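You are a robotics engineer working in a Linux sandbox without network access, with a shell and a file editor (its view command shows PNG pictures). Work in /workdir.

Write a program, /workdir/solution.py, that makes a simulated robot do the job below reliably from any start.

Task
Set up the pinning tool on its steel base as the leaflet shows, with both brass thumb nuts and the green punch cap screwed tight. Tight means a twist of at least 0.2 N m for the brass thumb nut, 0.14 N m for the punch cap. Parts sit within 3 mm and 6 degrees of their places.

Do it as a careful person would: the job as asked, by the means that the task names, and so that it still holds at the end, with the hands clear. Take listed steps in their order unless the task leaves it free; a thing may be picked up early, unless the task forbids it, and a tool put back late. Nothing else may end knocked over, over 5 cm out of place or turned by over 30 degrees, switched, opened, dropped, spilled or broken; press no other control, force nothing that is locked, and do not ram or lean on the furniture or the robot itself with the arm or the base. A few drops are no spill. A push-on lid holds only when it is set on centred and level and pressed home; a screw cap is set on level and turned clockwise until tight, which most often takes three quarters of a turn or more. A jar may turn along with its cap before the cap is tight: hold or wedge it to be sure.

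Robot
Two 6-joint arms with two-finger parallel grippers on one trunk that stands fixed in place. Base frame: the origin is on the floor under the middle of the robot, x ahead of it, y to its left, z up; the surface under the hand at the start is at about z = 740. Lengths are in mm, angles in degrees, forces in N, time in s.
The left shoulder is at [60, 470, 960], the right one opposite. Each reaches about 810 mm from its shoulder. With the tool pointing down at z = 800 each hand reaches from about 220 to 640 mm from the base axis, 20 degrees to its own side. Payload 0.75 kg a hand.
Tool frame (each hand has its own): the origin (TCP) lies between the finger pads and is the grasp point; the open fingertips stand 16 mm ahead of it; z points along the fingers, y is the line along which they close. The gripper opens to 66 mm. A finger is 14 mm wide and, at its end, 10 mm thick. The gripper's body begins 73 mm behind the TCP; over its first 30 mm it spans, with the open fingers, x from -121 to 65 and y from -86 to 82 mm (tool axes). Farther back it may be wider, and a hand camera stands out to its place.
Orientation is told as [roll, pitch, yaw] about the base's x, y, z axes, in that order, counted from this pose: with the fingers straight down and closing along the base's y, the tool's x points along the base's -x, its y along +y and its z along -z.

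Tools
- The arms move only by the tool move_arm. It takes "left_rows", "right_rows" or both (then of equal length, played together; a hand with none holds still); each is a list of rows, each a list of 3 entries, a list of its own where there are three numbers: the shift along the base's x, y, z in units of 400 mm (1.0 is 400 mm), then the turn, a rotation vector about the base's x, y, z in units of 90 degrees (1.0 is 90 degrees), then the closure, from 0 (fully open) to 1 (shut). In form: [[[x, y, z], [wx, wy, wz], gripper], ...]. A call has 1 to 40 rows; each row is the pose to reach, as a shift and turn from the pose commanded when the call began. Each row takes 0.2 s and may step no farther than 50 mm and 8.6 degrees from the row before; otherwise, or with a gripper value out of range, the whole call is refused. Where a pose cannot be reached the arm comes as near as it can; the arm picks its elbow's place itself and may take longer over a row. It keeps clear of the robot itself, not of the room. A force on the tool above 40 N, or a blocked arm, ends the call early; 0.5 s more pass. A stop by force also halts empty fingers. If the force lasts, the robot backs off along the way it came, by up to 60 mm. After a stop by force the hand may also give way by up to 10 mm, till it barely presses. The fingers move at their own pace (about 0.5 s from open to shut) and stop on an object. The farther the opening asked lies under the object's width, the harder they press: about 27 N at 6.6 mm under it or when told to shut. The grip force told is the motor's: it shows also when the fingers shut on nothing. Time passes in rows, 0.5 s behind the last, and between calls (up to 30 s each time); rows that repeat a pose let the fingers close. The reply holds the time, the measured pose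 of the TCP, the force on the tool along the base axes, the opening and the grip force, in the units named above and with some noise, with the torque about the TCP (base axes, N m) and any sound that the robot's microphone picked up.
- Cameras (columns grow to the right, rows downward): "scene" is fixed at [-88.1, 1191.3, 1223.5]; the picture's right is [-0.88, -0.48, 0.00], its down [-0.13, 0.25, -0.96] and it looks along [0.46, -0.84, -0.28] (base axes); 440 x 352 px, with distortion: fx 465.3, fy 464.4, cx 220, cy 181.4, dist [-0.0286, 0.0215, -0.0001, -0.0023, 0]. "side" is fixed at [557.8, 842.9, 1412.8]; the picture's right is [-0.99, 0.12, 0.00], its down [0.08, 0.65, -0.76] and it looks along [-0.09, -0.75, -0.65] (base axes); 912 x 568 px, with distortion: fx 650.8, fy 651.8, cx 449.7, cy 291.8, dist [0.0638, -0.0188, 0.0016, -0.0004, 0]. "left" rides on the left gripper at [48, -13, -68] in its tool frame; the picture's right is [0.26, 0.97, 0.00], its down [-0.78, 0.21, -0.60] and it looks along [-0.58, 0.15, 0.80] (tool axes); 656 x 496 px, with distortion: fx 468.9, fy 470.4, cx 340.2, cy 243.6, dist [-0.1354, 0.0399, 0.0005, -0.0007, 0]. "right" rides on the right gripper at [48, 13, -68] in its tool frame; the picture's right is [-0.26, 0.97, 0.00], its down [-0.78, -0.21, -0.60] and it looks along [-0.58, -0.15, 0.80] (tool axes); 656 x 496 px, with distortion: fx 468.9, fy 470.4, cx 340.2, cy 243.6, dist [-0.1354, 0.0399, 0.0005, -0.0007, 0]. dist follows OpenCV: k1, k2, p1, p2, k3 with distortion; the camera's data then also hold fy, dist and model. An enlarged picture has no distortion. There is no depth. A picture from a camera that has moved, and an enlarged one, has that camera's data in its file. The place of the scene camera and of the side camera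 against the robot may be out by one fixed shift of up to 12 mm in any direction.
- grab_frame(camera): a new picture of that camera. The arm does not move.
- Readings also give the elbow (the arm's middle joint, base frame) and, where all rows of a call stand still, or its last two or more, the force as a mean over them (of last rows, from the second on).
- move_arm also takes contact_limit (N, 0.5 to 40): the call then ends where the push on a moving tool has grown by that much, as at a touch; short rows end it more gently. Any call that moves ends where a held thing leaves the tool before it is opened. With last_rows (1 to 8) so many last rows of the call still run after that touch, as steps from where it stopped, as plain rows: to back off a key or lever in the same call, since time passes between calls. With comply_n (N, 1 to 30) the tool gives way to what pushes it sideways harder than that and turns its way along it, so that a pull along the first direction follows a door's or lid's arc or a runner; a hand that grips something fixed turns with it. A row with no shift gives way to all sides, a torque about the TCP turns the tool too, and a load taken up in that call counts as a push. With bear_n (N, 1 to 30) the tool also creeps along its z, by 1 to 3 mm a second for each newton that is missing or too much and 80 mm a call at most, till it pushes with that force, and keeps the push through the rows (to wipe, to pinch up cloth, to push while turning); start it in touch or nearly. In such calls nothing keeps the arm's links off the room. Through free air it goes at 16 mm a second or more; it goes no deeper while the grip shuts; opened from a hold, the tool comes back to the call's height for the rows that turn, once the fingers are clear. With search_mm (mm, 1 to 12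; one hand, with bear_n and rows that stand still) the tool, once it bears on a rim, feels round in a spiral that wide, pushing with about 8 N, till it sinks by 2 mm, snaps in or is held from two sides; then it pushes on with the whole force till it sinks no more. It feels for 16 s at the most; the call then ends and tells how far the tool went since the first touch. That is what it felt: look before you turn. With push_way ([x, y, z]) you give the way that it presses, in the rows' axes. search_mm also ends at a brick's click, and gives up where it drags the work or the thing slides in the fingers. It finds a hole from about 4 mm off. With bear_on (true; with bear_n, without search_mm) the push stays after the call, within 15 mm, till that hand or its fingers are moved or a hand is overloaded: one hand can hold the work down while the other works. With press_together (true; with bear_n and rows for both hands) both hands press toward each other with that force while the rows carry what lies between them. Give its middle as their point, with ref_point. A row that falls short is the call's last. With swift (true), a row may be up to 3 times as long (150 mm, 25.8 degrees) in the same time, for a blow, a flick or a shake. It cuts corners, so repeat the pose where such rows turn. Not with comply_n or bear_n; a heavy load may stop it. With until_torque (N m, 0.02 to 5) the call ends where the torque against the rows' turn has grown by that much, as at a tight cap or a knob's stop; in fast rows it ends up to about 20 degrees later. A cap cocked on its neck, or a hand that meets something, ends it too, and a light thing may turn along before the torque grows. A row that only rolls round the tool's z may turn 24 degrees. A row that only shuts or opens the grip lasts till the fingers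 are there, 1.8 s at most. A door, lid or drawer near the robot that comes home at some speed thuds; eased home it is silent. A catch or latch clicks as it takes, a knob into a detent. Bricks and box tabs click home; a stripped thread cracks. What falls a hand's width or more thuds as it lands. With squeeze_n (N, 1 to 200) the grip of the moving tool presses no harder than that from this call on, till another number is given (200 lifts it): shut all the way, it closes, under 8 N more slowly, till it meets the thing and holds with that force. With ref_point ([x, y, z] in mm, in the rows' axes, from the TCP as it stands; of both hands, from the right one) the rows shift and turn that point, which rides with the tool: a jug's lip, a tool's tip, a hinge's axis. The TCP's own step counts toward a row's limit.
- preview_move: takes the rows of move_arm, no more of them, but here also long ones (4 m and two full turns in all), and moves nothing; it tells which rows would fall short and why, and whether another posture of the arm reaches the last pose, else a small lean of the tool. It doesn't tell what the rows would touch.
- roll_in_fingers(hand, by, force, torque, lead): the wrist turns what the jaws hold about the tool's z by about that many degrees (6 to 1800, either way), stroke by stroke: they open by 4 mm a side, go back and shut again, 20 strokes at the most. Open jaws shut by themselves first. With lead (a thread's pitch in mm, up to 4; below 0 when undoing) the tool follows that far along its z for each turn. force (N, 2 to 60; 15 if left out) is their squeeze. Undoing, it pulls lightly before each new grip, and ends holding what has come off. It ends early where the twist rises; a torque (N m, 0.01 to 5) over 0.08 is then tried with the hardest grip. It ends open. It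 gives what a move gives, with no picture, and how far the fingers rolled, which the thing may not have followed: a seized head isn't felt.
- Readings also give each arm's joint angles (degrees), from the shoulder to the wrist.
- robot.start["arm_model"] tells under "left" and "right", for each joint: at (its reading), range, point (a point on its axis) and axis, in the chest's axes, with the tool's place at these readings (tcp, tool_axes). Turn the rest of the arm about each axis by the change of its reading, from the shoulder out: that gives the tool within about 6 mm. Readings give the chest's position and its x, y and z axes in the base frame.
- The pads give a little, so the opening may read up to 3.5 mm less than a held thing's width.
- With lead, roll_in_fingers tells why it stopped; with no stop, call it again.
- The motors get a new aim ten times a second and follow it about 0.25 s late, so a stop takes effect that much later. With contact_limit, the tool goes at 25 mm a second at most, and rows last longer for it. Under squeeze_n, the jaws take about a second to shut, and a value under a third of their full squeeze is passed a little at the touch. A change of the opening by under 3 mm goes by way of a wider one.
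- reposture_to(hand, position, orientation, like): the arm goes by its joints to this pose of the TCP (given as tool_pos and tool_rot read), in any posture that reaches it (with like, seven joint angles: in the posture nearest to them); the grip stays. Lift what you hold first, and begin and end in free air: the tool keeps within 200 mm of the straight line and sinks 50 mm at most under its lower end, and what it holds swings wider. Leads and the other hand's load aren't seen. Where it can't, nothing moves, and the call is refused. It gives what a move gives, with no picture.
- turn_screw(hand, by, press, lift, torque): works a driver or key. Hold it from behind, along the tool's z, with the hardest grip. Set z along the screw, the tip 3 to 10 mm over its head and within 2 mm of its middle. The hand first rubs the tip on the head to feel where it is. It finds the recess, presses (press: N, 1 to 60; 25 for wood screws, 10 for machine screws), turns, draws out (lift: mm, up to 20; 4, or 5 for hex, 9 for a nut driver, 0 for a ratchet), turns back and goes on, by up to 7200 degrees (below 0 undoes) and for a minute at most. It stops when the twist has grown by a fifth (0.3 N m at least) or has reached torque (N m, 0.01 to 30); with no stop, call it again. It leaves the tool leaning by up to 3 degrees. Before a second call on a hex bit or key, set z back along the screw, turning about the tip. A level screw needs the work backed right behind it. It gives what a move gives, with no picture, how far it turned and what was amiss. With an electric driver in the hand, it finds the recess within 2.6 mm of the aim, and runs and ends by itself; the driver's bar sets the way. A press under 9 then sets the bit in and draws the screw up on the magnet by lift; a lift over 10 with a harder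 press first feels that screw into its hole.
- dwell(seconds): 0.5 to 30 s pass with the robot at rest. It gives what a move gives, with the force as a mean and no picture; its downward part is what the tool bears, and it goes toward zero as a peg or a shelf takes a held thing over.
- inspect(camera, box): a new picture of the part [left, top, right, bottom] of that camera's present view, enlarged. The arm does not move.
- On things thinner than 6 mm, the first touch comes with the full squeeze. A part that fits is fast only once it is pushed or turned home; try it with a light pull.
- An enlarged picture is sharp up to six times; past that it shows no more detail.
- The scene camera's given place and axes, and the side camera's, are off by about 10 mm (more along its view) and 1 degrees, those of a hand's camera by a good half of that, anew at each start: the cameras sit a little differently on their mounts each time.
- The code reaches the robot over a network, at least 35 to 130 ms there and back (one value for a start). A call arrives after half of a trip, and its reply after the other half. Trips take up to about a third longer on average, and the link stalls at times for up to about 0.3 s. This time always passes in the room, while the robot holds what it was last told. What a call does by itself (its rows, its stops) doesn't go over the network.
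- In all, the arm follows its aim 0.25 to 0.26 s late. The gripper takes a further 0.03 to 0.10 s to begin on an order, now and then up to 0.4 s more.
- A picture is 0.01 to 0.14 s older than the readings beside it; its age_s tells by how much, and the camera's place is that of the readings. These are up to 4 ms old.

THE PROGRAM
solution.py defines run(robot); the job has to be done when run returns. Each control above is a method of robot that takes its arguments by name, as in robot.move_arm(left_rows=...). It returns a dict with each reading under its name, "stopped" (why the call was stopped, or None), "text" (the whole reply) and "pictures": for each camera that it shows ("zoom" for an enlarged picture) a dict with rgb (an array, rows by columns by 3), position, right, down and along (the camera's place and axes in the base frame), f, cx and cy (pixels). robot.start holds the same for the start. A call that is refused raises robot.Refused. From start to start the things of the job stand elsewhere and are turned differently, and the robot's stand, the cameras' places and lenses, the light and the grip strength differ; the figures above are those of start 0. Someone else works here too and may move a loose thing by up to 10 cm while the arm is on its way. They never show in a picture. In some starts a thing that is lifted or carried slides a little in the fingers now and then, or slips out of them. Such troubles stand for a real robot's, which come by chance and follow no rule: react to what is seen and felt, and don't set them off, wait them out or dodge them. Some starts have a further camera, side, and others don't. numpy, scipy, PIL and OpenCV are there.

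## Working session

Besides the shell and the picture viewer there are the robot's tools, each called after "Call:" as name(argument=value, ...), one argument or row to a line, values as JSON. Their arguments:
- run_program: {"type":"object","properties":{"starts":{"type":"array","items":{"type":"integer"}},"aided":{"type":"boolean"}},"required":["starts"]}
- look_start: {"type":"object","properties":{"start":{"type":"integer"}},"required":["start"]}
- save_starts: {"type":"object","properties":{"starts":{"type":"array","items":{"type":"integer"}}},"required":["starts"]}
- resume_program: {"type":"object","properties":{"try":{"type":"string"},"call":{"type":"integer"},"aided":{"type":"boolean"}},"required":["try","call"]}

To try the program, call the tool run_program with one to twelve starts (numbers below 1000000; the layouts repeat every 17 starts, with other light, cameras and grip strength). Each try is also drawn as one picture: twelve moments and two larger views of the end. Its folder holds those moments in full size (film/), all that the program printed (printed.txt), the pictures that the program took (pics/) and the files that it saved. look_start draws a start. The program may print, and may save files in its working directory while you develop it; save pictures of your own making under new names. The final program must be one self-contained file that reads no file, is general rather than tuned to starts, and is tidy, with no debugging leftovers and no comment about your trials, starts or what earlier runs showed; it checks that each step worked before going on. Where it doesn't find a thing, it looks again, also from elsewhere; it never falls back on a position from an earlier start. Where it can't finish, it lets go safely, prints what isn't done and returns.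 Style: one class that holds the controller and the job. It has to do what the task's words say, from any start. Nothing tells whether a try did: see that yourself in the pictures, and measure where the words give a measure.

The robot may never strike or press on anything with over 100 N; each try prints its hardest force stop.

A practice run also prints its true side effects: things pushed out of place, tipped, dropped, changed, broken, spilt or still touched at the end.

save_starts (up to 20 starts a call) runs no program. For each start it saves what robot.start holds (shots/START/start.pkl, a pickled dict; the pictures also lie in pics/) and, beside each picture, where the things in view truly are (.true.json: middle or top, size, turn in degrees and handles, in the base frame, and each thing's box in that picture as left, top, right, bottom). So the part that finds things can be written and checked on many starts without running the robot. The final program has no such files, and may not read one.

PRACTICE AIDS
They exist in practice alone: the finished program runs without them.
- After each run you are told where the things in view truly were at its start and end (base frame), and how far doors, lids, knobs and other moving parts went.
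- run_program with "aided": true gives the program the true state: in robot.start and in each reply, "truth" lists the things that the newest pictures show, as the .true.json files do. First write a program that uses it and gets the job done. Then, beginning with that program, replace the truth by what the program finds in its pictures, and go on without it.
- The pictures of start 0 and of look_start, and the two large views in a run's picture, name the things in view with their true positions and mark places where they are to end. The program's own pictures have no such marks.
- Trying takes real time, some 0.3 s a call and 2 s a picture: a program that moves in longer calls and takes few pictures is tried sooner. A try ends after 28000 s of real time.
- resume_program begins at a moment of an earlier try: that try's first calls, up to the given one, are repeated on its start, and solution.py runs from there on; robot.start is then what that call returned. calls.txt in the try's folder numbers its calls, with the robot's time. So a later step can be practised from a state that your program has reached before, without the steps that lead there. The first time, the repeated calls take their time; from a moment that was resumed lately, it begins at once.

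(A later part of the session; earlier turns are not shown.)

```bash
cd /workdir; cat src/e_find.py src/f_move.py
```

```text
    # ------------------------------------------------------------ finding things

    def loose_edges(self, views, apart=()):
        """By colour, the edges on the mat that no known thing explains, as rays and directions over the table."""
        rows = []
        for view in views:
            pixels, neighbours = edge_pixels(view)
            near = {name: cv2.blur(mask.astype(np.float32), (41, 41) if name == "mat" else (7, 7))[
                pixels[:, 1].astype(int), pixels[:, 0].astype(int)] > 0.15 for name, mask in view.colours.items()}
            camera, ray = self.camera(view)[0], rays(view, pixels)
            way = ray @ camera[:3, :3].T
            depth = (self.table - camera[2, 3]) / np.minimum(way[:, 2], -0.05)
            foot = camera[:2, 3] + way[:, :2] * depth[:, None]
            along = np.cross(np.cross(ray, rays(view, neighbours)) @ camera[:3, :3].T, Z)
            keep = near["mat"] & (depth < 520) & (np.abs(foot - [520, 80]) < [380, 640]).all(1)
            keep[keep] = ~self.cover(view, apart, 2.0)((ray * depth[:, None])[keep])
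            rows.append(np.c_[foot, way[:, :2] / way[:, 2:], np.arctan2(along[:, 1], along[:, 0]), depth,
                              np.transpose(list(near.values()))][keep])
        rows, edges = np.vstack(rows), {}
        for column, name in enumerate(views[0].colours):
            own = rows[rows[:, 6 + column] > 0]
            # Where edges crowd, as in clutter, each counts less, and most of them are left out.
            cells, crowd = tuple(((own[:, :2] - [140, -560]) / 5).astype(int).T), np.zeros((153, 257))
            np.add.at(crowd, cells, np.sqrt(own[:, 5]))
            weight = np.sqrt(own[:, 5]) / (cv2.GaussianBlur(crowd, (0, 0), 4)[cells] + 20)
            chosen = np.searchsorted(np.cumsum(weight), np.arange(0.5, weight.sum() - 1, max(weight.sum() / 6000, 0.1)))
            edges[name] = Record(foot=own[chosen, :2], slope=own[chosen, 2:4], angle=own[chosen, 4])
        return edges

    @staticmethod
    def colour_share(view, kind, result):
        pixels = result.line.pixels
        inner = np.vstack([pixels + (pixels.mean(0) - pixels) * depth for depth in (0.1, 0.25)]).round().astype(int)
        return view.colours[KINDS[kind][1]][inner[:, 1], inner[:, 0]].mean()

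    def judge(self, thing, T, views):
        """Tries a pose for a thing in several views; gives the support for it and the refined pose."""
        own = own_axes(T)
        covariance = own @ spread(3, 0.1, 0.1, min(8, 250 / thing.form.radius)) @ own.T
        scores, weights, colours, first = [], [], [], None
        for view in sorted(views, key=lambda view: norm(self.camera(view)[0][:3, 3] - T[:3, 3])):
            camera, rates = self.camera(view)
            C = inv(camera) @ T
            rates = adjoint(inv(C)) @ rates
            noise = rates @ self.covariance @ rates.T
            result = self.sight(view, thing, C, covariance + noise)
            if result is None or (not scores and result.share < 0.4):
                continue
            first = first or result
            scores.append(result.score)
            weights.append(result.share * np.sqrt(result.length))
            colours.append(self.colour_share(view, thing.kind, result))
            if result.score > 0.45:
                step = covariance @ inv(np.eye(6) + result.information @ (covariance + noise))
                T, covariance = T @ twist(step @ result.pull), covariance - step @ result.information @ covariance
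            if len(scores) == 6 or (len(scores) == 2 and max(scores) < 0.4):
                break
        if not scores:
            return Record(thing=thing, pose=T, score=0, views=0, colour=0, share=0)
        return Record(thing=thing, pose=T, score=np.average(scores, weights=weights), views=len(scores),
                      colour=np.average(colours, weights=weights), share=first.share, seen=first.pose)

    def candidates(self, thing, views, edges, count):
        edges, poses = edges[KINDS[thing.kind][1]], [] if thing.last is None else [thing.last]
        if len(edges.foot) > 10:
            poses += [raised(T, self.table) for rest in RESTS.get(thing.kind, [UPRIGHT])
                      for T in vote(thing.form, rest, edges, count)]
        return [self.judge(thing, T, views) for T in poses]

    def mat_seen(self, views, places):
        """For places on the table: whether a view shows bare mat there, and whether any shows them at all."""
        points = np.c_[places, np.full(len(places), self.table)]
        bare, shown = np.zeros((2, len(points)), bool)
        for view in views:
            seen, mount = apply(inv(self.camera(view)[0]), points), self.arms[view.hand].mount
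            pixels = project(view, seen)
            clear = in_picture(view, pixels) & (seen[:, 2] > 20) & (norm(seen) < 650)
            clear[clear] = ~behind_fingers(view.width, mount[:3, 3], apply(mount, seen[clear]))
            mat = cv2.blur(view.colours["mat"].astype(np.float32), (5, 5)) > 0.9
            bare[clear] |= mat[pixels[clear, 1].round().astype(int), pixels[clear, 0].round().astype(int)]
            shown |= clear
        return bare, shown

    def remember(self, views):
        """Keeps of these views what tells where the mat is bare."""
        self.views += [Record(**{**vars(view), "field": None, "colours": {"mat": view.colours["mat"]}}) for view in views]

    def find_leaflet(self, views):
        """The standing leaflet covers an oblong of the mat that is bare in front and at both sides."""
        cell, grid = 4, np.mgrid[200:1000:4, -500:700:4]
        bare, shown = self.mat_seen(views, grid.reshape(2, -1).T)
        evidence = (1.5 * bare - 0.5 * shown).astype(np.float32).reshape(grid.shape[1:])
        offsets = np.mgrid[-65:66, -65:66] * cell
        best = (0.7, None)
        for yaw in np.arange(-20, 20.1, 1):
            depth, aside = np.tensordot(rot(-yaw * DEG * Z)[:2, :2], offsets, 1)
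            inside = (depth > 0) & (depth < 100) & (np.abs(aside) < 210)
            around = (depth > -24) & (depth < 100) & (np.abs(aside) < 234) & ~inside
            kernel = around / around.sum() - 2 * inside / inside.sum()
            match = cv2.filter2D(evidence, -1, kernel.astype(np.float32), borderType=cv2.BORDER_CONSTANT)
            if match.max() > best[0]:
                best = (match.max(), pose([*grid.reshape(2, -1)[:, match.argmax()], self.table]) @ spin(Z, yaw - 90))
        if best[1] is not None:
            self.set_down(self.of("leaflet")[0], best[1] @ spin(X, 54), spread(1, 1, 0.1, 0.1))

    def find_landmark(self, views):
        """Starts off an arm's calibration with one large thing, found in a single view."""
        best = Record(merit=0)
        for view in views:
            edges = self.loose_edges([view], self.things)
            for kind in LANDMARKS:
                for found in self.candidates(self.of(kind)[0], [view], edges, 2):
                    found.view, found.merit = view, found.score * found.share**0.5 * (found.colour > 0.4)
                    best = max(best, found, key=lambda entry: entry.merit)
            if best.merit > 0.72:
                break
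        if best.merit < 0.5:
            return 0
        if best.thing.pose is None:
            self.set_down(best.thing, best.pose, spread(40, 0.1, 0.1, 8))
        expected, rates = self.expect(best.view, best.thing)
        information = inv(spread(1.5, 3, 1, 1))
        self.correct(rates, Record(information=information, pull=information @ untwist(inv(expected) @ best.seen)))
        for view in sorted(views, key=lambda view: norm(view.q - best.view.q)):
            self.absorb(view)
        return best.merit

    def missing(self, kinds):
        return [thing for thing in self.things if thing.pose is None and thing.kind in kinds]

    def find_things(self, views, voters, kinds):
        """Looks for the missing things of these kinds; the best supported find claims its place first."""
        wanted = {thing.kind: thing for thing in self.missing(kinds)}
        if not wanted:
            return
        edges = self.loose_edges(voters)
        finds = [found for kind, thing in wanted.items()
                 for found in self.candidates(thing, views, edges, 3 if kind in LANDMARKS else 6)]
        for found in sorted(finds, key=lambda found: -found.score):
            missing = self.missing([found.thing.kind])
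            middle = apply(found.pose, found.thing.form.middle[None])
            free = all(distance(other.form.solids, apply(inv(other.pose), middle))[0] > 9
                       for other in self.known() if not other.holder)
            if missing and free and found.score > 0.42 and found.colour > 0.4:
                self.log('find', found.thing.kind, found.pose[:2, 3], found.score, found.colour, found.views)
                if found.score > 0.56 and found.views > 1:
                    self.set_down(missing[0], found.pose, spread(2, 0.1, 0.1, min(3, 100 / found.thing.form.radius)))
                else:
                    self.guesses.append(found)
        self.guesses = [found for found in self.guesses if self.missing([found.thing.kind])]

    def interpret(self, views):
        """Finds what is still missing in a set of views, refining the calibration as things turn up."""
        by_hand = [[view for view in views if view.hand == hand] for hand in HANDS]
        for voters in (views, *by_hand, views):
            for kinds in (LANDMARKS, SMALL_PARTS):
                before = len(self.known())
                if voters:
                    self.find_things(views, voters, kinds)
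                if len(self.known()) > before:
                    for view in views:
                        self.absorb(view)

    def survey(self):
        """Looks over the table with both hands till every thing is found and both arms are calibrated."""
        views, started = [], set()
        for number, poses in enumerate(SURVEYS):
            for hand in HANDS:
                own = []
                for entry in poses:
                    self.travel(hand, self.mirrored(hand, entry), OPEN)
                    own.append(self.take_view(hand))
                if number == 0:
                    self.set_fingers(hand, 26)
                    self.log("mount", self.calibrate_mount([own[0], self.take_view(hand), own[3], own[4]]))
                if hand in started or self.find_landmark(own[::-1]):
                    started.add(hand)
                views += own
            usable = [view for view in views if view.hand in started]
            if usable:
                self.find_leaflet(usable)
                self.interpret(usable)
                self.reset_covariance()
                for view in sorted(usable, key=lambda view: abs(self.camera(view)[0][1, 3])):
                    self.absorb(view)
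                self.find_leaflet(usable)
            if len(started) == 2 and not self.missing(KINDS):
                break
        self.remember(views)
        self.log("survey", [thing.name for thing in self.missing(KINDS)], [np.degrees(arm.offset) for arm in self.arms.values()])
        if len(started) < 2 or self.missing(["base", "leaflet"]):
            raise Trouble("the base or the leaflet is not found")

    def near_stations(self, thing, T):
        """Hand poses from which a part lying at T is seen from near by."""
        stations = [(option.hand, T @ option.grip @ pose(-back * Z))
                    for option in self.picks(thing, T)[:1] for back in (130, 90)]
        return [(hand, tool) for hand, tool in stations if within_limits(self.joints_for(hand, tool), 2 * DEG)
                and self.clearance(tool[None], hand_balls(hand, OPEN))[0] > 12]

    def search(self, thing):
        """Looks again for a part: closely at whatever may be it, else from where its last place is seen best."""
        if thing.pose is not None:
            thing.last, thing.pose = thing.pose, None
        near, thing.doubted = self.of("base")[0].pose if thing.last is None else thing.last, False

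        def off_centre(station):
            hand, T = station
            return norm((inv(T @ self.arms[hand].mount) @ near)[:3, 3] - [0, -60, 300])

        stations = [(hand, self.mirrored(hand, entry)) for entries in SURVEYS for entry in entries for hand in HANDS]
        stations.sort(key=off_centre)
        views, tried = [], []
        while stations and thing.pose is None:
            guesses = [found for found in self.guesses if found.thing.kind == thing.kind and len(tried) < 6
                       and all(norm(found.pose[:3, 3] - place) > 25 for place in tried)]
            if guesses:
                thing.last = max(guesses, key=lambda found: found.score).pose
                tried.append(thing.last[:3, 3])
            for hand, T in self.near_stations(thing, thing.last) if guesses else [stations.pop(0)]:
                self.travel(hand, T, OPEN)
                views.append(self.take_view(hand))
                self.absorb(views[-1])
            if len(views) > 1:
                self.find_things(views, views[-2:], [thing.kind])
        self.log("search", thing.name, len(views), thing.pose is not None and thing.pose[:3, 3])
        self.remember(views)

    # ------------------------------------------------------------ moving

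    @staticmethod
    def tool_reading(reply, hand):
        roll, pitch, yaw = reply[hand + "_tool_rot"]
        return pose(reply[hand + "_tool_pos"]) @ spin(Z, yaw) @ spin(Y, pitch) @ spin(X, roll) @ DOWN

    @staticmethod
    def mirrored(hand, entry):
        x, y, z, yaw, lean = entry
        side = 1 if hand == "left" else -1
        return pointing_down([x, side * y, z], side * yaw, lean)

    def note(self, reply):
        for hand, arm in self.arms.items():
            arm.q, arm.width = inverse(hand, self.tool_reading(reply, hand)), reply[hand + "_width"]
            arm.angles, arm.force = reply[hand + "_joint angles"], np.array(reply[hand + "_ft_force"])
        return reply

    def holding_command(self, hand, q, force=0):
        """The joint commands at which the arm rests at these readings and bears down with this force."""
        return q + self.arms[hand].bias + (SAG - force) * self.point_rates(hand, q, 0 * Z)[0][2] / STIFFNESS

    def play(self, hand, commands, **options):
        """Sends joint commands as rows, in as many calls as they need; ends at a stop."""
        arm, tools = self.arms[hand], [forward(hand, q) for q in commands]
        done = 0
        while done < len(commands):
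            origin, rows = forward(hand, arm.command), []
            for T in tools[done:done + 40]:
                turn = unrot(T[:3, :3] @ origin[:3, :3].T) / (90 * DEG)
                if norm(turn) > 1.7:
                    break
                rows.append([((T[:3, 3] - origin[:3, 3]) / 400).tolist(), turn.tolist(), float(arm.closure)])
            done += len(rows)
            reply = self.note(self.robot.move_arm(**{hand + "_rows": rows}, **options))
            arm.command = commands[done - 1]
            if reply["stopped"]:
                self.log("stopped", reply["stopped"])
                arm.command, arm.aim, arm.synced = self.holding_command(hand, arm.q), arm.q, False
                break
        return reply

    def glide(self, hand, a, b, pace):
        """Joint commands from a to b, easing in and out, with rows of at most pace mm."""
        b = np.clip(b, -JOINT_STOP, JOINT_STOP)
        tools = [forward(hand, q) for q in np.linspace(a, b, 7)]
        steps = np.array([untwist(inv(T) @ U) for T, U in zip(tools, tools[1:])])
        rows = 6 * max(norm(steps[:, :3]).max() / pace, norm(steps[:, 3:]).max() / (7.5 * DEG))
        count = int(rows) + (3 if rows > 1.5 else 1)
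        shares = np.minimum(np.minimum(np.arange(count) + 1, count - np.arange(count)), 2)
        return list(a + np.outer(np.cumsum(shares) / shares.sum(), b - a))

    def drive(self, hand, aims, pace=35, force=0, **options):
        """Moves through joint readings, leading each joint by its sag and by the dead band of its friction."""
        arm = self.arms[hand]
        commands, here = [arm.command], arm.q
        for aim in aims:
            moving = np.abs(aim - here) > 0.01 * DEG
            lead = np.sign(aim - here) * SLACK
            command = np.where(moving, self.holding_command(hand, aim, force) + lead, commands[-1])
            commands += self.glide(hand, commands[-1], command, pace)
            here = aim
        arm.aim, arm.parked = here, False
        reply = self.play(hand, commands[1:], **options)
        if reply["stopped"] and not options:
            raise Trouble(f"the {hand} arm was stopped: {reply['stopped']}")
        return reply

    def learn(self, hand, gain=0.3):
        """After a move through free air, takes part of what the joints fell short into the next commands."""
        arm = self.arms[hand]
        short = norm(forward(hand, arm.aim)[:3, 3] - forward(hand, arm.q)[:3, 3])
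        if short > 5 and norm(arm.force * [1, 1, arm.force[2] > 0]) > 12:
            self.bear(hand, 0)
            raise Trouble(f"the {hand} hand has met something")
        arm.bias = np.clip(arm.bias + gain * (arm.aim - arm.q), -3 * DEG, 3 * DEG)

    def bear(self, hand, force):
        """Stays where the tool is and bears down with this force."""
        arm = self.arms[hand]
        return self.play(hand, self.glide(hand, arm.command, self.holding_command(hand, arm.q, force), 6))

    def set_fingers(self, hand, opening, rows=3, **options):
        arm = self.arms[hand]
        arm.closure = np.clip(1 - opening / OPEN, 0, 1)
        return self.play(hand, [arm.command] * rows, **options)

    def slide(self, hand, T, pace=15):
        """Moves the tool on a straight line to a pose nearby."""
        start = self.tool(hand)
        shift, turn = T[:3, 3] - start[:3, 3], unrot(start[:3, :3].T @ T[:3, :3])
        count = int(norm(shift) / 25) + 1
        self.drive(hand, [self.joints_for(hand, pose(shift * k / count) @ start @ pose(turn=turn * k / count))
                          for k in range(1, count + 1)], pace)

    def steer(self, hand, T, tolerance, point=(0, 0, 0), tries=4):
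        """Brings a point of the tool to where it is at the pose T; wrist joints that are nearly right stay still."""
        arm, point = self.arms[hand], np.array([point], float)
        for attempt in range(tries + 1):
            aim = self.joints_for(hand, T)
            still = np.abs(aim - arm.q) < np.radians([0, 0, 0, 1, 1, 0.6])
            error = norm(apply(T, point) - apply(self.tool(hand), point))[0]
            if attempt == tries or (error < tolerance and still[3:].all()):
                break
            aim[3:] = np.where(still[3:], arm.q[3:], aim[3:])
            for _ in range(2):
                rates, now = self.point_rates(hand, aim, point)
                aim[:3] += np.linalg.solve(rates[:, :3], apply(T, point)[0] - now)
            self.drive(hand, [aim], 12)
            self.learn(hand)
        self.log("steer", attempt, error)
        return error

    def point_rates(self, hand, q, point):
        """How a point of the tool moves with each joint, and where it is."""
        arm = self.arms[hand]
        tool, points, axes = chain(hand, q + arm.offset + arm.wander)
        place = apply(tool, np.reshape(point, (1, 3)))[0]
        return np.cross(axes, place - points).T, place

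    def align(self, hand, T, point, tolerance=0.7, tries=4):
        """Trims the sideways place of a point of the tool with the waist and the wrist's pitch alone."""
        arm, goal = self.arms[hand], apply(T, np.array([point], float))[0]
        for attempt in range(tries + 1):
            rates, now = self.point_rates(hand, arm.q, point)
            error = (goal - now)[:2]
            self.log("  align", attempt, error, now[2] - goal[2])
            if attempt == tries or norm(error) < tolerance + 0.1 * attempt:
                break
            rates = rates[:2, [0, 4]]
            change = np.linalg.lstsq(rates, error, rcond=None)[0]
            aim = arm.q.copy()
            aim[[0, 4]] += np.clip(change, -2 * DEG, 2 * DEG) * (np.abs(change) * norm(rates.T) > 0.6 * tolerance)
            self.drive(hand, [aim], 12)
            self.learn(hand, 0.4)
        return norm(error)

    # ------------------------------------------------------------ keeping clear

    def clearance(self, tools, balls, apart=(), on_table=0):
        """For a stack of tool poses, the least gap to the table and to the things; some balls may go near the table."""
        points = apply(tools, balls[:, :3])
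        gaps = (points[..., 2] - self.table - balls[:, 3])[:, on_table:].min(1)
        low, high = points.min(1) - 70, points.max(1) + 70
        for thing in self.known() + self.planned:
            middle = apply(thing.pose, thing.form.middle[None])
            near = norm(middle - np.clip(middle, low, high)) < thing.form.radius
            if near.any() and not thing.holder and all(thing is not other for other in apart):
                local = apply(inv(thing.pose), points[near])
                gaps[near] = np.minimum(gaps[near], (distance(thing.form.solids, local) - balls[:, 3]).min(1))
        return gaps

    def route_margin(self, hand, corners, balls):
        """How much more room than needed a path through these joint readings has; less is needed near its ends."""
        path = np.vstack([np.linspace(a, b, int(np.abs(b - a).max() / (2.5 * DEG)) + 3)
                          for a, b in zip(corners, corners[1:])])
        tools = np.array([self.tool(hand, q) for q in path])
        gaps = self.clearance(tools, balls)
        needed = np.full(len(path), 20.0)
        for end in (0, -1):
            needed = np.minimum(needed, gaps[end] - 2 + 0.25 * norm(tools[:, :3, 3] - tools[end, :3, 3]))
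        return (gaps - needed).min()

    def travel(self, hand, T, opening=None):
        """Takes the tool to a pose by the lowest of a few routes that is clear."""
        arm = self.arms[hand]
        for other in HANDS:
            if other != hand:
                self.park(other)
        if not arm.synced:
            self.reposture(hand, arm.command)
        if opening is not None:
            arm.closure = 1 - opening / OPEN
        balls = hand_balls(hand, max(arm.width, opening or 0))
        if arm.held:
            part = part_balls(arm.held.form)
            balls = np.vstack([balls, np.c_[apply(arm.held.pose, part[:, :3]), part[:, 3]]])
        ends, best = (self.tool(hand), T), (-np.inf, None)
        for lift, tuck in [(lift, tuck) for lift in (0, 25, 50, 80, 120, 170) for tuck in (0, 40, 100)]:
            height = max(end[2, 3] for end in ends) + lift
            corners = [arm.q]
            for end in ends if lift + tuck else ():
                inward = (SHOULDER[hand] - end[:3, 3]) * [1, 1, 0]
                corners.append(self.joints_for(hand, pose(inward / norm(inward) * tuck) @ raised(end, height - end[2, 3])))
            corners.append(self.joints_for(hand, T))
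            if within_limits(np.reshape(corners[1:-1], (-1, 6)), 4 * DEG).all():
                best = max(best, (self.route_margin(hand, corners, balls), corners), key=lambda entry: entry[0])
            if best[0] >= 0:
                break
        self.log("travel", hand, T[:3, 3], lift, tuck, best[0])
        if best[0] < -8:
            raise Trouble(f"no clear way for the {hand} hand")
        self.drive(hand, best[1][1:], 28 if arm.held else 40)
        self.learn(hand)

    def park(self, hand):
        arm = self.arms[hand]
        if not arm.parked:
            others = [other for other in self.arms.values() if other is not arm]
            was, others[0].parked = others[0].parked, True
            self.travel(hand, self.mirrored(hand, PARK))
            arm.parked, others[0].parked = True, was

    def reposture(self, hand, command):
        """Gives the arm its pose outright, so that its command is known again after a stop."""
        arm, T = self.arms[hand], forward(hand, command)
        R = (T @ DOWN)[:3, :3]
        angles = np.degrees([np.arctan2(R[2, 1], R[2, 2]), -np.arcsin(R[2, 0]), np.arctan2(R[1, 0], R[0, 0])])
        self.note(self.robot.reposture_to(hand=hand, position=T[:3, 3].tolist(), orientation=angles.tolist(),
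                                          like=list(arm.angles)))
        arm.command, arm.synced = command, True

    def start_arms(self):
        for hand, arm in self.arms.items():
            self.reposture(hand, inverse(hand, self.mirrored(hand, PARK)))
            arm.parked = True
```

```bash
cd /workdir; cat src/g_plan.py src/h_work.py
```

```text
    # ------------------------------------------------------------ choosing grips

    def pose_costs(self, hand, tools, opening, thing, standoff=False):
        """How ill each of an array of working poses suits an arm; infinite where it cannot be taken."""
        q, balls = self.joints_for(hand, tools), hand_balls(hand, opening)
        costs = np.full(tools.shape[:-2], np.inf)
        fits = within_limits(q) & within_limits(self.joints_for(hand, raised(tools, 30)), 3 * DEG)
        if fits.any():
            q, gaps = np.degrees(q[fits]), self.clearance(tools[fits], balls, [thing], on_table=12)
            if standoff:
                gaps = np.minimum(gaps, self.clearance(tools[fits] @ pose(-STANDOFF * Z), balls, [thing]) - 2)
            costs[fits] = ((np.maximum(58 - q[:, 2], 0) / 11) ** 2 + (np.maximum(q[:, 1] - 62, 0) / 4) ** 2
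                           + (q[:, 3] / 30) ** 2 + (q[:, 5] / 120) ** 4
                           + np.where(gaps > 0.5, 12 * np.exp(-gaps / 4), np.inf))
        return costs

    def grip_poses(self, kind, T, point, axis, dip):
        """The tool poses that hold a part lying at T, in rows that differ only by its symmetry; and each row's lean."""
        place = apply(T, np.array([point], float))[0]
        if axis is None and abs(T[2, 2]) > 0.7:
            yaws = np.arange(0, 360, 6)[None] if SHAPES[kind].round else np.arange(0, 360, 20)[:, None]
        else:
            way = np.cross(Z, T[:3, 2]) if axis is None else T[:3, :3] @ axis
            yaws = np.arctan2(-way[0], way[1]) / DEG + np.array([[0], [180]])[:2 if abs(way[2]) < 0.4 else 0]
        dip, leaning = min(dip, place[2] - self.table - 1.5), []
        for lean in LEANS:
            pads = apply(pointing_down(0 * Z, 0, lean), PAD)
            low = pads[:, 2].min()
            contact = np.average(pads, 0, np.exp(-((pads[:, 2] - low - dip) / 2.5) ** 2))
            leaning.append(pointing_down([-contact[0], 0, -low - dip], 0, lean))
        turned = np.reshape([pose(place, yaw * DEG * Z) for yaw in yaws.ravel()], (*yaws.shape, 4, 4))
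        tools = turned[None] @ np.array(leaning)[:, None, None]
        return tools.reshape(-1, yaws.shape[1], 4, 4), np.repeat(LEANS, len(yaws))

    def picks(self, thing, T):
        """The ways to take a part lying at T, the cheapest first."""
        options = []
        for point, axis, width, dip, penalty in GRIPS[thing.kind]:
            tools, leans = self.grip_poses(thing.kind, T, point, axis, dip)
            opening = min(width + 14, OPEN)
            for hand in HANDS:
                costs = self.pose_costs(hand, tools, opening, thing, standoff=True)
                options += [Record(hand=hand, grip=inv(T) @ row[own.argmin()], width=width, opening=opening,
                                   point=np.array(point, float), axis=axis, cost=own.min() + penalty + (lean / 18) ** 2)
                            for row, own, lean in zip(tools, costs, leans) if np.isfinite(own.min())]
        return sorted(options, key=lambda option: option.cost)

    def goal_costs(self, thing, option, goals):
        """The cost of putting a part, held in this way, at each of the goal poses."""
        return self.pose_costs(option.hand, goals @ option.grip, option.width + RELEASE, thing)

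    def plan_carry(self, thing, T, goals, limit=np.inf):
        """The cheapest way to take a part from T to one of the goal poses with a single grip."""
        best = Record(total=np.inf)
        for option in self.picks(thing, T):
            if option.cost < min(best.total, limit):
                option.total, option.stage = option.cost + self.goal_costs(thing, option, goals).min(), None
                best = min(best, option, key=lambda entry: entry.total)
        return best

    def free_spots(self, thing, count=8):
        """Places on the bare mat where a part can be set down, those nearest to both arms first."""
        grid = np.mgrid[260:640:20, -300:420:20].reshape(2, -1).T
        reach = max(thing.form.size[:2].max() / 2 + 5, 40)
        ring = np.array([reach * share * rot(angle * DEG * Z)[:2, 0] for share in (0.5, 1) for angle in range(0, 360, 30)])
        bare = self.mat_seen(self.views, (grid[:, None] + ring).reshape(-1, 2))[0].reshape(len(grid), -1)
        spots = np.array([pose([*place, self.table]) for place in grid])
        free = (bare.mean(1) > 0.9) & (self.clearance(spots, np.array([[0, 0, 10, reach], [0, 0, 100, 0]]), [thing], 1) > 4)
        chosen = []
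        for spot in sorted(spots[free], key=lambda T: max(norm(T[:3, 3] - shoulder) for shoulder in SHOULDER.values())):
            if all(norm(spot[:3, 3] - other[:3, 3]) > 55 for other in chosen):
                chosen.append(spot)
        return chosen[:count]

    def plan_relay(self, thing, options, goals, limit=np.inf):
        """The cheapest first carry to a spot on the mat from which the goal is reached with a second grip."""
        best, rest, spots = Record(total=limit), RESTS.get(thing.kind, [UPRIGHT])[0], self.free_spots(thing)
        if not spots or not options:
            return Record(total=np.inf)
        yaws = (0,) if thing.form.round and rest is UPRIGHT else range(0, 360, 30)
        places = np.array([spot @ spin(Z, yaw) @ rest for spot in spots for yaw in yaws])
        stages = places[:, None] @ SYMMETRIES[thing.kind]
        options = options[:10] + options[10::4]
        costs = np.array([option.cost + self.goal_costs(thing, option, stages) for option in options])
        firsts = costs.min((0, 2))
        for index in np.argsort(firsts)[:48]:
            if firsts[index] < best.total:
                total = firsts[index] + self.plan_carry(thing, places[index], goals, best.total - firsts[index]).total
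                if total < best.total:
                    which, turn = np.unravel_index(costs[:, index].argmin(), costs[:, index].shape)
                    best = Record(**{**vars(options[which]), "total": total, "stage": stages[index, turn]})
        return best if best.total < limit else Record(total=np.inf)

    def plan(self, thing, goals):
        """The way to get a part to its goal: with one grip, or by way of the mat where that is clearly easier."""
        direct = self.plan_carry(thing, thing.pose, goals)
        if direct.total < 15:
            return direct
        relay = self.plan_relay(thing, self.picks(thing, thing.pose), goals, direct.total - 7)
        return min(direct, relay, key=lambda entry: entry.total)

    def plan_early_move(self, thing):
        """A carry to the mat for a part that the half-built tool would wall in, or None."""
        now, frames = self.picks(thing, thing.pose), {"base": self.of("base")[0].pose}
        for step in STEPS:
            frames[step.kind] = frames[step.support] @ pose(step.place)
            if step.kind == thing.kind:
                break
            self.planned.append(Record(form=SHAPES[step.kind], pose=frames[step.kind], holder=None))
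        later, plan = self.picks(thing, thing.pose), None
        if now and (not later or later[0].cost > now[0].cost + 7):
            plan = self.plan_relay(thing, now, raised(frames[step.kind], step.release) @ SYMMETRIES[step.kind])
        self.planned = []
        return plan if plan and np.isfinite(plan.total) else None

    def plan_strokes(self, thing, seat):
        """The hand and the tool's poses, 6 degrees apart, of the best clockwise stroke on a seated nut or cap."""
        screw, best = SCREWS[thing.kind], Record(cost=np.inf)
        tools, leans = self.grip_poses(thing.kind, seat, screw.point, None, screw.dip)
        tools[leans == 0, :, :2, 3] = seat[:2, 3]
        tools, lean_costs = np.tile(tools[:, ::-1], (1, 2, 1, 1)), (leans / 14) ** 2 + 2 * (leans != 0)
        for hand in HANDS:
            costs = self.pose_costs(hand, tools, screw.width + RELEASE, thing) + lean_costs[:, None]
            for count in (26, 21, 16, 11, 8):
                worst = np.lib.stride_tricks.sliding_window_view(costs, count, 1).max(2) + 200 / count
                row, first = np.unravel_index(worst.argmin(), worst.shape)
                if worst.min() < best.cost:
                    best = Record(cost=worst.min(), hand=hand, grips=inv(seat) @ tools[row, first:first + count])
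        return best

    # ------------------------------------------------------------ taking and setting down

    def look(self, hand, thing, *doubts):
        """Takes a picture and refines the estimate; tells whether the thing is where it is thought to be."""
        fits = self.absorb(self.take_view(hand), {thing.name: doubts})
        self.log("look", {name: round(result.score, 2) for name, result in fits.items() if result})
        return fits[thing.name] is not None and fits[thing.name].score > GOOD_FIT

    def look_at_loose(self, hand, thing):
        own = own_axes(thing.pose)
        return self.look(hand, thing, own @ spread(4, 0.1, 0.3, 6) @ own.T, own @ spread(6, 2, 1, 10) @ own.T)

    def look_at_held(self, thing):
        if not self.look(thing.holder, thing, self.in_fingers(thing, [2.5, 0.1, 2.5], [1, 6, 1]),
                         self.in_fingers(thing, [5, 0.1, 5], [3, 16, 3])):
            raise Trouble(f"the {thing.name} is not seen in the fingers")

    @staticmethod
    def in_fingers(thing, shifts, turns):
        """Covariance of a held part's pose for shifts and turns (degrees) along the tool's axes, about the pads."""
        own = adjoint(inv(thing.pose) @ pose(9 * Z))
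        return own @ np.diag(np.r_[shifts, np.radians(turns)] ** 2) @ own.T

    def take_hold(self, hand, thing, option):
        """Makes the part ride with the tool; the shut fingers have centred and squared it."""
        held = inv(self.tool(hand)) @ thing.pose
        point, across = apply(held, option.point[None])[0], held[:3, :3] @ option.grip[:3, 1]
        if option.axis is None:
            across = Y - held[:3, 2] * held[1, 2]
        held = pose(point * [1, 0, 1], np.cross(across / norm(across), Y)) @ pose(-point) @ held
        thing.pose, thing.holder, self.arms[hand].held = held, hand, thing
        self.derive(thing, held, 0, self.in_fingers(thing, [0.7, 0.25, 0.6], [0.7, 1.2, 0.7]))

    def fetch(self, thing, option):
        """Looks at a part from near by, grips it and lifts it."""
        hand, arm = option.hand, self.arms[option.hand]
        self.travel(hand, thing.pose @ option.grip @ pose(-STANDOFF * Z), option.opening)
        for back in (16, 0):
            if not self.look_at_loose(hand, thing):
                thing.doubted = True
                raise Trouble(f"the {thing.name} is not where it was")
            T = thing.pose @ option.grip @ pose(-back * Z)
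            self.slide(hand, T)
            self.learn(hand)
            self.steer(hand, T, 2.0 if back else 1.2, point=10 * Z)
        self.set_fingers(hand, 0, rows=5)
        self.log("gripped", thing.name, arm.width, option.width)
        if not -4.5 < arm.width - option.width < 2:
            self.let_go(hand, option.opening)
            raise Trouble(f"the fingers did not close on the {thing.name}")
        thing.taken = Record(**{**vars(option), "stage": thing.pose})
        self.take_hold(hand, thing, option)
        self.slide(hand, raised(self.tool(hand), 34 if thing.kind == "pillar" else 24), pace=10)
        self.learn(hand)

    def let_go(self, hand, opening):
        """Opens the fingers and lifts the hand clear."""
        arm = self.arms[hand]
        if arm.held:
            thing, T = arm.held, self.place_of(arm.held)
            thing.holder = arm.held = None
            self.set_down(thing, T, spread(0.7, 0.7, 1, 1))
        self.set_fingers(hand, opening)
        self.slide(hand, raised(self.tool(hand), 30))
        self.learn(hand)

    def lower(self, thing, goal, force, stride):
        """Feeds a held part straight down to a position, pushing harder where it sticks; gives what is left to go."""
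        hand, push = thing.holder, 0
        arm, end = self.arms[hand], pose(goal[:3, 3] - self.place_of(thing)[:3, 3]) @ self.tool(hand)
        left = self.place_of(thing)[2, 3] - goal[2, 3]
        while left > 1 + push / 6 and push <= force:
            step = min(left, stride)
            aim = self.joints_for(hand, raised(end, left - step))
            aim[[0, 3, 5]] = np.where(np.abs(aim - arm.q) < np.radians([0.15, 0, 0, 0.4, 0, 0.4]), arm.q, aim)[[0, 3, 5]]
            reply = self.drive(hand, [aim], 4 + push, push)
            before, left = left, self.place_of(thing)[2, 3] - goal[2, 3]
            self.log("  lower", push, left, (self.place_of(thing) - goal)[:2, 3], reply[hand + "_ft_force"])
            push += 3 * (before - left < 0.35 * step)
        return left

    def hover(self, thing, goal, height):
        """The tool's pose that holds the part at this height over a goal pose."""
        return raised(goal, height) @ inv(thing.pose)

    def stage(self, thing, option):
        """Sets the held part down on the mat."""
        hand = thing.holder
        self.travel(hand, self.hover(thing, option.stage, 25))
        self.look_at_held(thing)
        self.steer(hand, self.hover(thing, option.stage, 12), 3)
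        self.lower(thing, raised(option.stage, -2), 0, 6)
        self.bear(hand, 0)
        place = self.place_of(thing)[:3, 3] - option.stage[:3, 3]
        self.let_go(hand, option.opening)
        self.set_down(thing, pose(place * [1, 1, 0]) @ option.stage, spread(1, 0.1, 0.1, 2))

    # ------------------------------------------------------------ fitting

    def seat_of(self, step):
        """Where a step's part is to go; springs and bar are aimed at the tops of the pillars as they stand."""
        T = self.of(step.support)[0].pose @ pose(step.place)
        if step.kind in ("spring", "bar"):
            tops = sorted((apply(pillar.pose, 85 * Z[None])[0] for pillar in self.of("pillar")),
                          key=lambda top: (top - T[:3, 3]) @ T[:3, 0])
            if step.kind == "spring":
                T[:2, 3] = tops[int(step.place[0] > 0)][:2]
            else:
                way = tops[1] - tops[0]
                T = pose([*np.mean(tops, 0)[:2], T[2, 3]], np.arctan2(way[1], way[0]) * Z)
        return T

    def engage(self, thing, step, turn):
        """Brings the held part over its pin or hole and feels it in; tells whether it went all the way down."""
        hand = thing.holder
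        self.look_at_held(thing)
        for height in (13, 4):
            T = self.hover(thing, self.seat_of(step) @ turn, step.entries[0] + height)
            self.slide(hand, T, pace=8)
            self.learn(hand)
            self.steer(hand, T, 2.5, thing.pose[:3, 3], 2)
        self.look_at_held(thing)
        seat = self.seat_of(step) @ turn
        for entry in step.entries:
            self.align(hand, self.hover(thing, seat, entry + 4), thing.pose[:3, 3])
            self.log("seat", seat[:3, 3], "part", untwist(inv(seat) @ self.place_of(thing)) * [1, 1, 1, 57, 57, 57])
            if self.lower(thing, raised(seat, max(entry - 6, step.release)), 6, 5) > 3:
                return False
        return self.lower(thing, raised(seat, step.release - 0.5), 9, 12) < 3.5

    def misplacement(self, thing, step):
        """How far a part is from its place: sideways, upward, and in degrees."""
        seat = self.of(step.support)[0].pose @ pose(step.place)
        errors = np.array([untwist(inv(seat @ turn) @ thing.pose) for turn in SYMMETRIES[step.kind]])
        error = errors[norm(errors[:, 3:]).argmin()]
        return norm(error[:2]), error[2], norm(error[3:5] if thing.form.round else error[3:]) / DEG

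    def insert(self, thing, step, option):
        """Fits the held part, lets go of it and checks by sight that it sits in its place."""
        hand, support, option.grip = thing.holder, self.of(step.support)[0], inv(thing.pose)
        turns = SYMMETRIES[step.kind]
        turn = turns[self.goal_costs(thing, option, raised(self.seat_of(step), step.release) @ turns).argmin()]
        self.travel(hand, self.hover(thing, self.seat_of(step) @ turn, step.entries[0] + 24))
        attempts = 0
        while not self.engage(thing, step, turn):
            attempts += 1
            self.slide(hand, raised(self.tool(hand), self.seat_of(step)[2, 3] + step.entries[0] + 18
                                    - self.place_of(thing)[2, 3]), pace=8)
            self.learn(hand)
            if attempts == 4:
                raise Trouble(f"the {thing.name} does not go in")
        self.bear(hand, 0)
        held, rest = inv(support.pose) @ self.place_of(thing), step.release * (step.kind in SCREWS)
        self.log("seated", thing.name, held[:3, 3])
        self.let_go(hand, option.width + RELEASE)
        seat = raised(support.pose @ pose(step.place), rest) @ spin(Z, np.arctan2(held[1, 0], held[0, 0]) / DEG)
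        self.set_down(thing, seat, spread(0.5, 0.7, 0.7, 2), support)
        thing.placed = step
        self.check_place(hand, thing, rest)

    def check_place(self, hand, thing, rest=0):
        """Makes sure by sight that a part sits in its place, or at most this far above it."""
        self.jog()
        seen = self.look(hand, thing, spread(0.5, 6, 2, 4), spread(4, 6, 12, 10))
        aside, above, degrees = self.misplacement(thing, thing.placed)
        self.log("placed", thing.name, seen, aside, above, degrees)
        if not seen or aside > 3 or above > rest + 2.8 or degrees > 5.5:
            thing.placed, thing.doubted = None, not seen
            raise Trouble(f"the {thing.name} does not sit in its place")

    def sweep(self, hand, tools, **options):
        """Moves each joint by as much as it changes along these poses of the tool."""
        joints = self.joints_for(hand, tools)
        return self.drive(hand, self.arms[hand].q + joints[1:] - joints[0], **options)

    def twist_felt(self, hand, reply):
        return -np.dot(reply[hand + "_wrist_torque"], self.tool_reading(reply, hand)[:3, 2])

    def wring(self, hand, tools, enough):
        """Turns on in small steps till the wrist feels enough twist; gives the most that it felt."""
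        most = 0
        for step in range(min(len(tools) - 1, 14)):
            most = max(most, self.twist_felt(hand, self.sweep(hand, tools[step:step + 2], until_torque=1)))
            self.log("  wring", step, most, self.arms[hand].width)
            if most > enough:
                break
        return most

    def tighten(self, thing, step):
        """Turns a nut or cap that stands on its thread, stroke by stroke, till it has taken the twist asked for."""
        screw, plan = SCREWS[thing.kind], self.plan_strokes(thing, self.seat_of(step))
        if not np.isfinite(plan.cost):
            raise Trouble(f"the {thing.name} cannot be turned from any side")
        hand, arm, height = plan.hand, self.arms[plan.hand], np.clip(self.misplacement(thing, step)[1], 0, 10)
        self.travel(hand, raised(self.seat_of(step), height + 25) @ plan.grips[0], screw.width + RELEASE)
        self.look(hand, thing, spread(0.5, 3, 2, 4))
        self.slide(hand, raised(self.seat_of(step), height) @ plan.grips[0], pace=8)
        support, frictions, twists, snug = self.of(step.support)[0], [0.07], [0], False
        for stroke in range(650 // len(plan.grips)):
            heights = np.linspace(height, max(height - len(plan.grips) / 30, 0), len(plan.grips))
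            tools = np.array([raised(self.seat_of(step), z) @ grip for z, grip in zip(heights, plan.grips)])
            self.learn(hand)
            self.steer(hand, tools[0], 2.2, 10 * Z, 3)
            reply = self.set_fingers(hand, 0, rows=4)
            if not -4.5 < arm.width - screw.width < 2:
                self.let_go(hand, screw.width + RELEASE)
                raise Trouble(f"the fingers did not close on the {thing.name}")
            width, before = arm.width, inv(self.seat_of(step)) @ self.tool(hand) @ inv(plan.grips[0])
            if snug:
                twists.append(self.wring(hand, tools, 1.4 * screw.tight + np.median(frictions)) - np.median(frictions))
                snug = twists[-1] > 0.5 * screw.tight
            else:
                reply = self.sweep(hand, tools, until_torque=0.8 * screw.tight)
                snug = bool(reply["stopped"])
                frictions += [] if snug else [self.twist_felt(hand, reply)]
            self.log("stroke", stroke, height, before[:3, 3], width, self.twist_felt(hand, reply), reply[hand + "_gripper_force"], twists)
            self.set_fingers(hand, screw.width + RELEASE, rows=2)
            if max(twists) > 1.3 * screw.tight or sum(twist > 0.5 * screw.tight for twist in twists) > 3:
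                break
            height = heights[-1]
            if stroke % 5 == 4:
                self.jog()
                self.set_down(thing, raised(self.seat_of(step), height), spread(0.4, 2, 0.7, 2), support)
                self.look(hand, thing, spread(0.5, 3, 2, 4))
                self.log("progress", self.misplacement(thing, step))
            done = norm(self.joints_for(hand, tools) - arm.q).argmin()
            if done:
                self.sweep(hand, raised(self.seat_of(step), height) @ plan.grips[done::-1])
        self.let_go(hand, screw.width + RELEASE)
        self.set_down(thing, self.seat_of(step), spread(0.4, 1, 0.7, 2), support)
        self.log("tightened", thing.name, twists)
        self.check_place(hand, thing, step.release)
        if max(twists) < screw.tight:
            raise Trouble(f"the {thing.name} is not tight")

    # ------------------------------------------------------------ the job

    def recover(self):
        """After a mishap: puts back what a hand still holds, and notes what it has lost."""
        for hand, arm in self.arms.items():
            thing = arm.held
            if thing and self.set_fingers(hand, 0) and arm.width < thing.taken.width - 6:
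                thing.last, thing.pose, thing.holder, arm.held = self.place_of(thing), None, None, None
            if self.tool(hand)[2, 3] < self.table + 150:
                self.slide(hand, raised(self.tool(hand), 30))
            if arm.held:
                self.stage(thing, thing.taken)

    def persist(self, action, *arguments):
        """Carries out an action, trying again after each of a few mishaps."""
        for attempt in range(PATIENCE):
            try:
                if attempt:
                    self.recover()
                return action(*arguments)
            except Trouble as trouble:
                self.log("TROUBLE", trouble)
                if attempt == PATIENCE - 1:
                    raise

    def search_lost(self, kind):
        """Looks again for the loose parts that were not where they should be, and for those of this kind not yet found."""
        for thing in self.things:
            if thing.kind in GRIPS and not thing.placed and (thing.kind == kind if thing.pose is None else thing.doubted):
                self.search(thing)

    def place_part(self, step):
        """Brings a loose part of the step's kind to its place, by way of the mat if need be."""
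        for _ in range(3):
            self.search_lost(step.kind)
            goals = raised(self.seat_of(step), step.release) @ SYMMETRIES[step.kind]
            loose = [thing for thing in self.of(step.kind) if not thing.placed and thing.pose is not None]
            if not loose:
                raise Trouble(f"the {step.kind} is not found")
            thing = min(loose, key=lambda thing: self.plan_carry(thing, thing.pose, goals).total)
            option = self.plan(thing, goals)
            if not np.isfinite(option.total):
                break
            self.log("plan", thing.name, option.hand, option.total, option.stage is not None, np.degrees(self.joints_for(option.hand, thing.pose @ option.grip)))
            self.fetch(thing, option)
            if option.stage is None:
                return self.insert(thing, step, option)
            self.stage(thing, option)
        raise Trouble(f"the {thing.name} is out of reach")

    def do_step(self, step):
        if not any(thing.placed is step for thing in self.things):
            self.place_part(step)
        if step.kind in SCREWS:
            self.tighten(next(thing for thing in self.things if thing.placed is step), step)

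    def move_early(self, thing):
        """Moves a part to a free spot if the half-built tool would wall it in."""
        self.search_lost(thing.kind)
        option = thing.pose is not None and self.plan_early_move(thing)
        if option:
            self.log("early", thing.name, option.hand, option.total, option.stage[:2, 3])
            self.fetch(thing, option)
            self.stage(thing, option)

    def withdraw(self):
        """Lets go of anything still held and takes both hands away from the work."""
        self.recover()
        for hand in HANDS:
            self.park(hand)

    def run(self):
        steps = list(STEPS)
        try:
            self.start_arms()
            self.persist(self.survey)
            for thing in self.things:
                if thing.kind in GRIPS:
                    self.persist(self.move_early, thing)
            while steps:
                self.persist(self.do_step, steps[0])
                steps.pop(0)
        except (Trouble, self.robot.Refused) as trouble:
            print(f"Stopped: {trouble}. Not done: {', '.join(step.kind for step in steps)}.")
        try:
            self.persist(self.withdraw)
        except (Trouble, self.robot.Refused) as trouble:
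            print(f"The hands are not clear: {trouble}.")


def run(robot):
    PinningToolJob(robot).run()
```

```bash
cd /workdir; cat dev/harness.py dev/fresh.py dev/lg.sh dev/ed.py; ls dev runs
```

```text
import fcntl,resource,sys,pickle,time,traceback,os
os.environ.setdefault('OMP_NUM_THREADS','1')
sys.path[:0]=['/workdir','/workdir/dev']
from main import *
import main
cv2.setNumThreads(1)
np.set_printoptions(precision=2,suppress=True,linewidth=220)
NAME={'tool base':'base','nest block':'nest','anvil bush':'bush','strap clamp':'clamp','brass thumb nut':'nut','guide pillar':'pillar','die spring':'spring','top bar':'bar','punch':'punch','punch cap':'cap','leaflet':'leaflet'}
class Rec:
    def __init__(s,robot,n=0): s._r=robot; s.start=robot.start; s.Refused=robot.Refused; s.n=n; s.L=[]; s.f=open('log.txt','w',buffering=1); s.truth=[]; s.t=0; s.L.append({**{k:v for k,v in robot.start.items() if k!='pictures'},'name':'start','n':n,'pics':{c:{k:v for k,v in p.items() if k!='rgb'} for c,p in robot.start.get('pictures',{}).items()}})
    def flush(s):
        with open('log.pkl','ab') as f: pickle.dump(s.L,f)
        s.L=[]
    def __getattr__(s,name):
        def call(**kw):
            rep=getattr(s._r,name)(**kw); s.n+=1; s.t=rep.get('t',s.t)
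            d={k:v for k,v in rep.items() if k!='pictures'}; d['pics']={c:{k:v for k,v in p.items() if k!='rgb'} for c,p in rep.get('pictures',{}).items()}
            d.update(name=name,n=s.n,kw=kw); s.L.append(d)
            if rep.get('truth'): s.truth=rep['truth']
            txt=rep.get('text','')
            extra=[l for l in txt.split('\n') if l and not l.startswith(('t:','left_','right_','chest','truth','stops so far')) and 'joints allow' not in l]
            if name!='grab_frame' and extra: s.f.write(f'{s.n} TEXT {extra}\n')
            return rep
        return call
def fmt(w):
    if isinstance(w,(float,np.floating)): return f'{w:.2f}'
    return str(w).replace('np.float64','').replace('\n',' ')
def snapshot(job):
    forms=[t.form for t in job.things]
    for t in job.things: t.form=None
    r=pickle.dumps((job.arms,job.things,job.table,job.covariance.astype(np.float32)))
    for t,f in zip(job.things,forms): t.form=f
    return r
class Dev(PinningToolJob):
    def do_step(s,step):
        super().do_step(step); s.truth([step.kind,'base']); s.checkpoint(step.kind+str(step.place[0]))
    def candidates(s,*a):
        with open(f'/tmp/lock{os.getpid()%2}','w') as f:
            fcntl.flock(f,fcntl.LOCK_EX); return super().candidates(*a)
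    def survey(s):
        super().survey(); s.truth(); s.checkpoint('survey')
    def recover(s):
        s.truth(); s.checkpoint('recover'); super().recover()
    def debug_stroke(s,hand,k): pass
    def log(s,*w): s.robot.f.write(f'{s.robot.n} '+' '.join(fmt(x) for x in w)+'\n')
    def play(s,hand,commands,*a,**k):
        r=super().play(hand,commands,*a,**k); arm=s.arms[hand]
        s.robot.L[-1]['ctl']=dict(hand=hand,command=commands[-1].copy(),q=arm.q.copy(),aim=arm.aim.copy(),bias=arm.bias.copy(),off=arm.offset+arm.wander,held=arm.held and arm.held.name)
        return r
    def absorb(s,view,doubts=None):
        r=super().absorb(view,doubts)
        if doubts is not None and s.robot.L: s.robot.L[-1]['state']=snapshot(s); s.robot.L[-1]['view']={k:v for k,v in vars(view).items() if k not in('rgb','field','colours')}
        return r
    def truth(s,kinds=None):
        s.log('TRUTH',[(NAME[t['name']],t['centre'],t['yaw'],t['tilt'],t['foot_top_z']) for t in s.robot.truth if t['name'] in NAME and (not kinds or NAME[t['name']] in kinds)])
    def checkpoint(s,tag):
        s.log('CHECKPOINT',tag,'t',s.robot.t,'cpu',time.process_time(),'MB',resource.getrusage(0).ru_maxrss//1000)
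        d={k:v for k,v in vars(s).items() if k not in('robot','views')}
        if s.views and not os.path.exists('views.pkl'): pickle.dump(s.views,open('views.pkl','wb'))
        pickle.dump(d,open(f'ck_{s.robot.n}.pkl','wb')); s.robot.flush()
    @classmethod
    def resume(cls,robot,run,n):
        s=cls.__new__(cls); vars(s).update(pickle.load(open(f'/workdir/runs/{run}/ck_{n}.pkl','rb'))); s.robot=Rec(robot,n); vars(s).setdefault('guesses',[])
        s.views=pickle.load(open(f'/workdir/runs/{run}/views.pkl','rb'))
        for h,a in s.arms.items():
            for k,v in dict(synced=True,angles=robot.start[h+'_joint angles'],force=np.zeros(3)).items(): vars(a).setdefault(k,v)
        for t in s.things:
            t.form=SHAPES[t.kind]
            if isinstance(t.placed,Record): t.placed=[x for x in STEPS if x.kind==t.kind and x.place[0]==t.placed.place[0]][0]
            for k,v in dict(last=None,doubted=False).items(): vars(t).setdefault(k,v)
        return s
def guarded(job,f):
    try: f()
    except Exception: tb=traceback.format_exc(); job.log(tb); print(tb[-600:])
    job.checkpoint('end')
import sys; sys.path.insert(0,'/workdir/dev')
from harness import *
def run(robot):
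    job=Dev(Rec(robot)); guarded(job,job.run)
#!/bin/bash
# lg.sh run [from] [to] [exclude regex]
grep -v "travel${4:+\|$4}" /workdir/runs/$1/log.txt | awk -v a=${2:-0} -v b=${3:-99999} '$1>=a && $1<=b' | sed -e "s/\.0\([],]\)/\1/g" -e 's/  */ /g' -e "s/[(']//g" -e "s/)//g" | cut -c1-${W:-220}
def sub(path,old,new,count=1):
    p='/workdir/src/'+path; s=open(p).read()
    assert s.count(old)>=1,(path,old[:60])
    assert count!=1 or s.count(old)==1,('ambiguous',path,old[:60])
    open(p,'w').write(s.replace(old,new))
def between(path,a,b,new):
    p='/workdir/src/'+path; s=open(p).read(); i=s.index(a); j=s.index(b,i+1) if b else len(s)
    open(p,'w').write(s[:i]+new+s[j:])
dev:
__pycache__
attrs.py
basefit.pkl
basefit10.pkl
basefit9.pkl
build.py
cal.pkl
ed.py
fitkin.py
fresh.py
geo.py
harness.py
held.py
jt.py
kin.py
layouts.py
lg.sh
lib0.py
looks.py
mont.py
off.py
plot.py
sag.py
sag2.py
sag3.py
t1.py
t10.py
t11.py
t2.py
t3.py
t4.py
t5.py
t6.py
t7.py
t8.py
t9.py
tr.py
u1.py
u10.py
u11.py
u2.py
u3.py
u4.py
u5.py
u6.py
u7.py
u8.py
u9.py
v1.py
vis0.py
w1.py
w2.py
x1.py
x2.py

runs:
002_start9
003_start10
003_start9
004_start9
005_start9
006_start10
006_start9
007_start9
008_start9
009_start0
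009_start12
009_start14
009_start16
009_start3
009_start4
009_start7
010_start6
010_start9
011_start9
012_start9
013_start9
014_start9
015_start9
016_start9
017_start9
018_start9
019_start9
020_start0
020_start1
020_start2
020_start3
020_start4
020_start5
020_start6
020_start7
```

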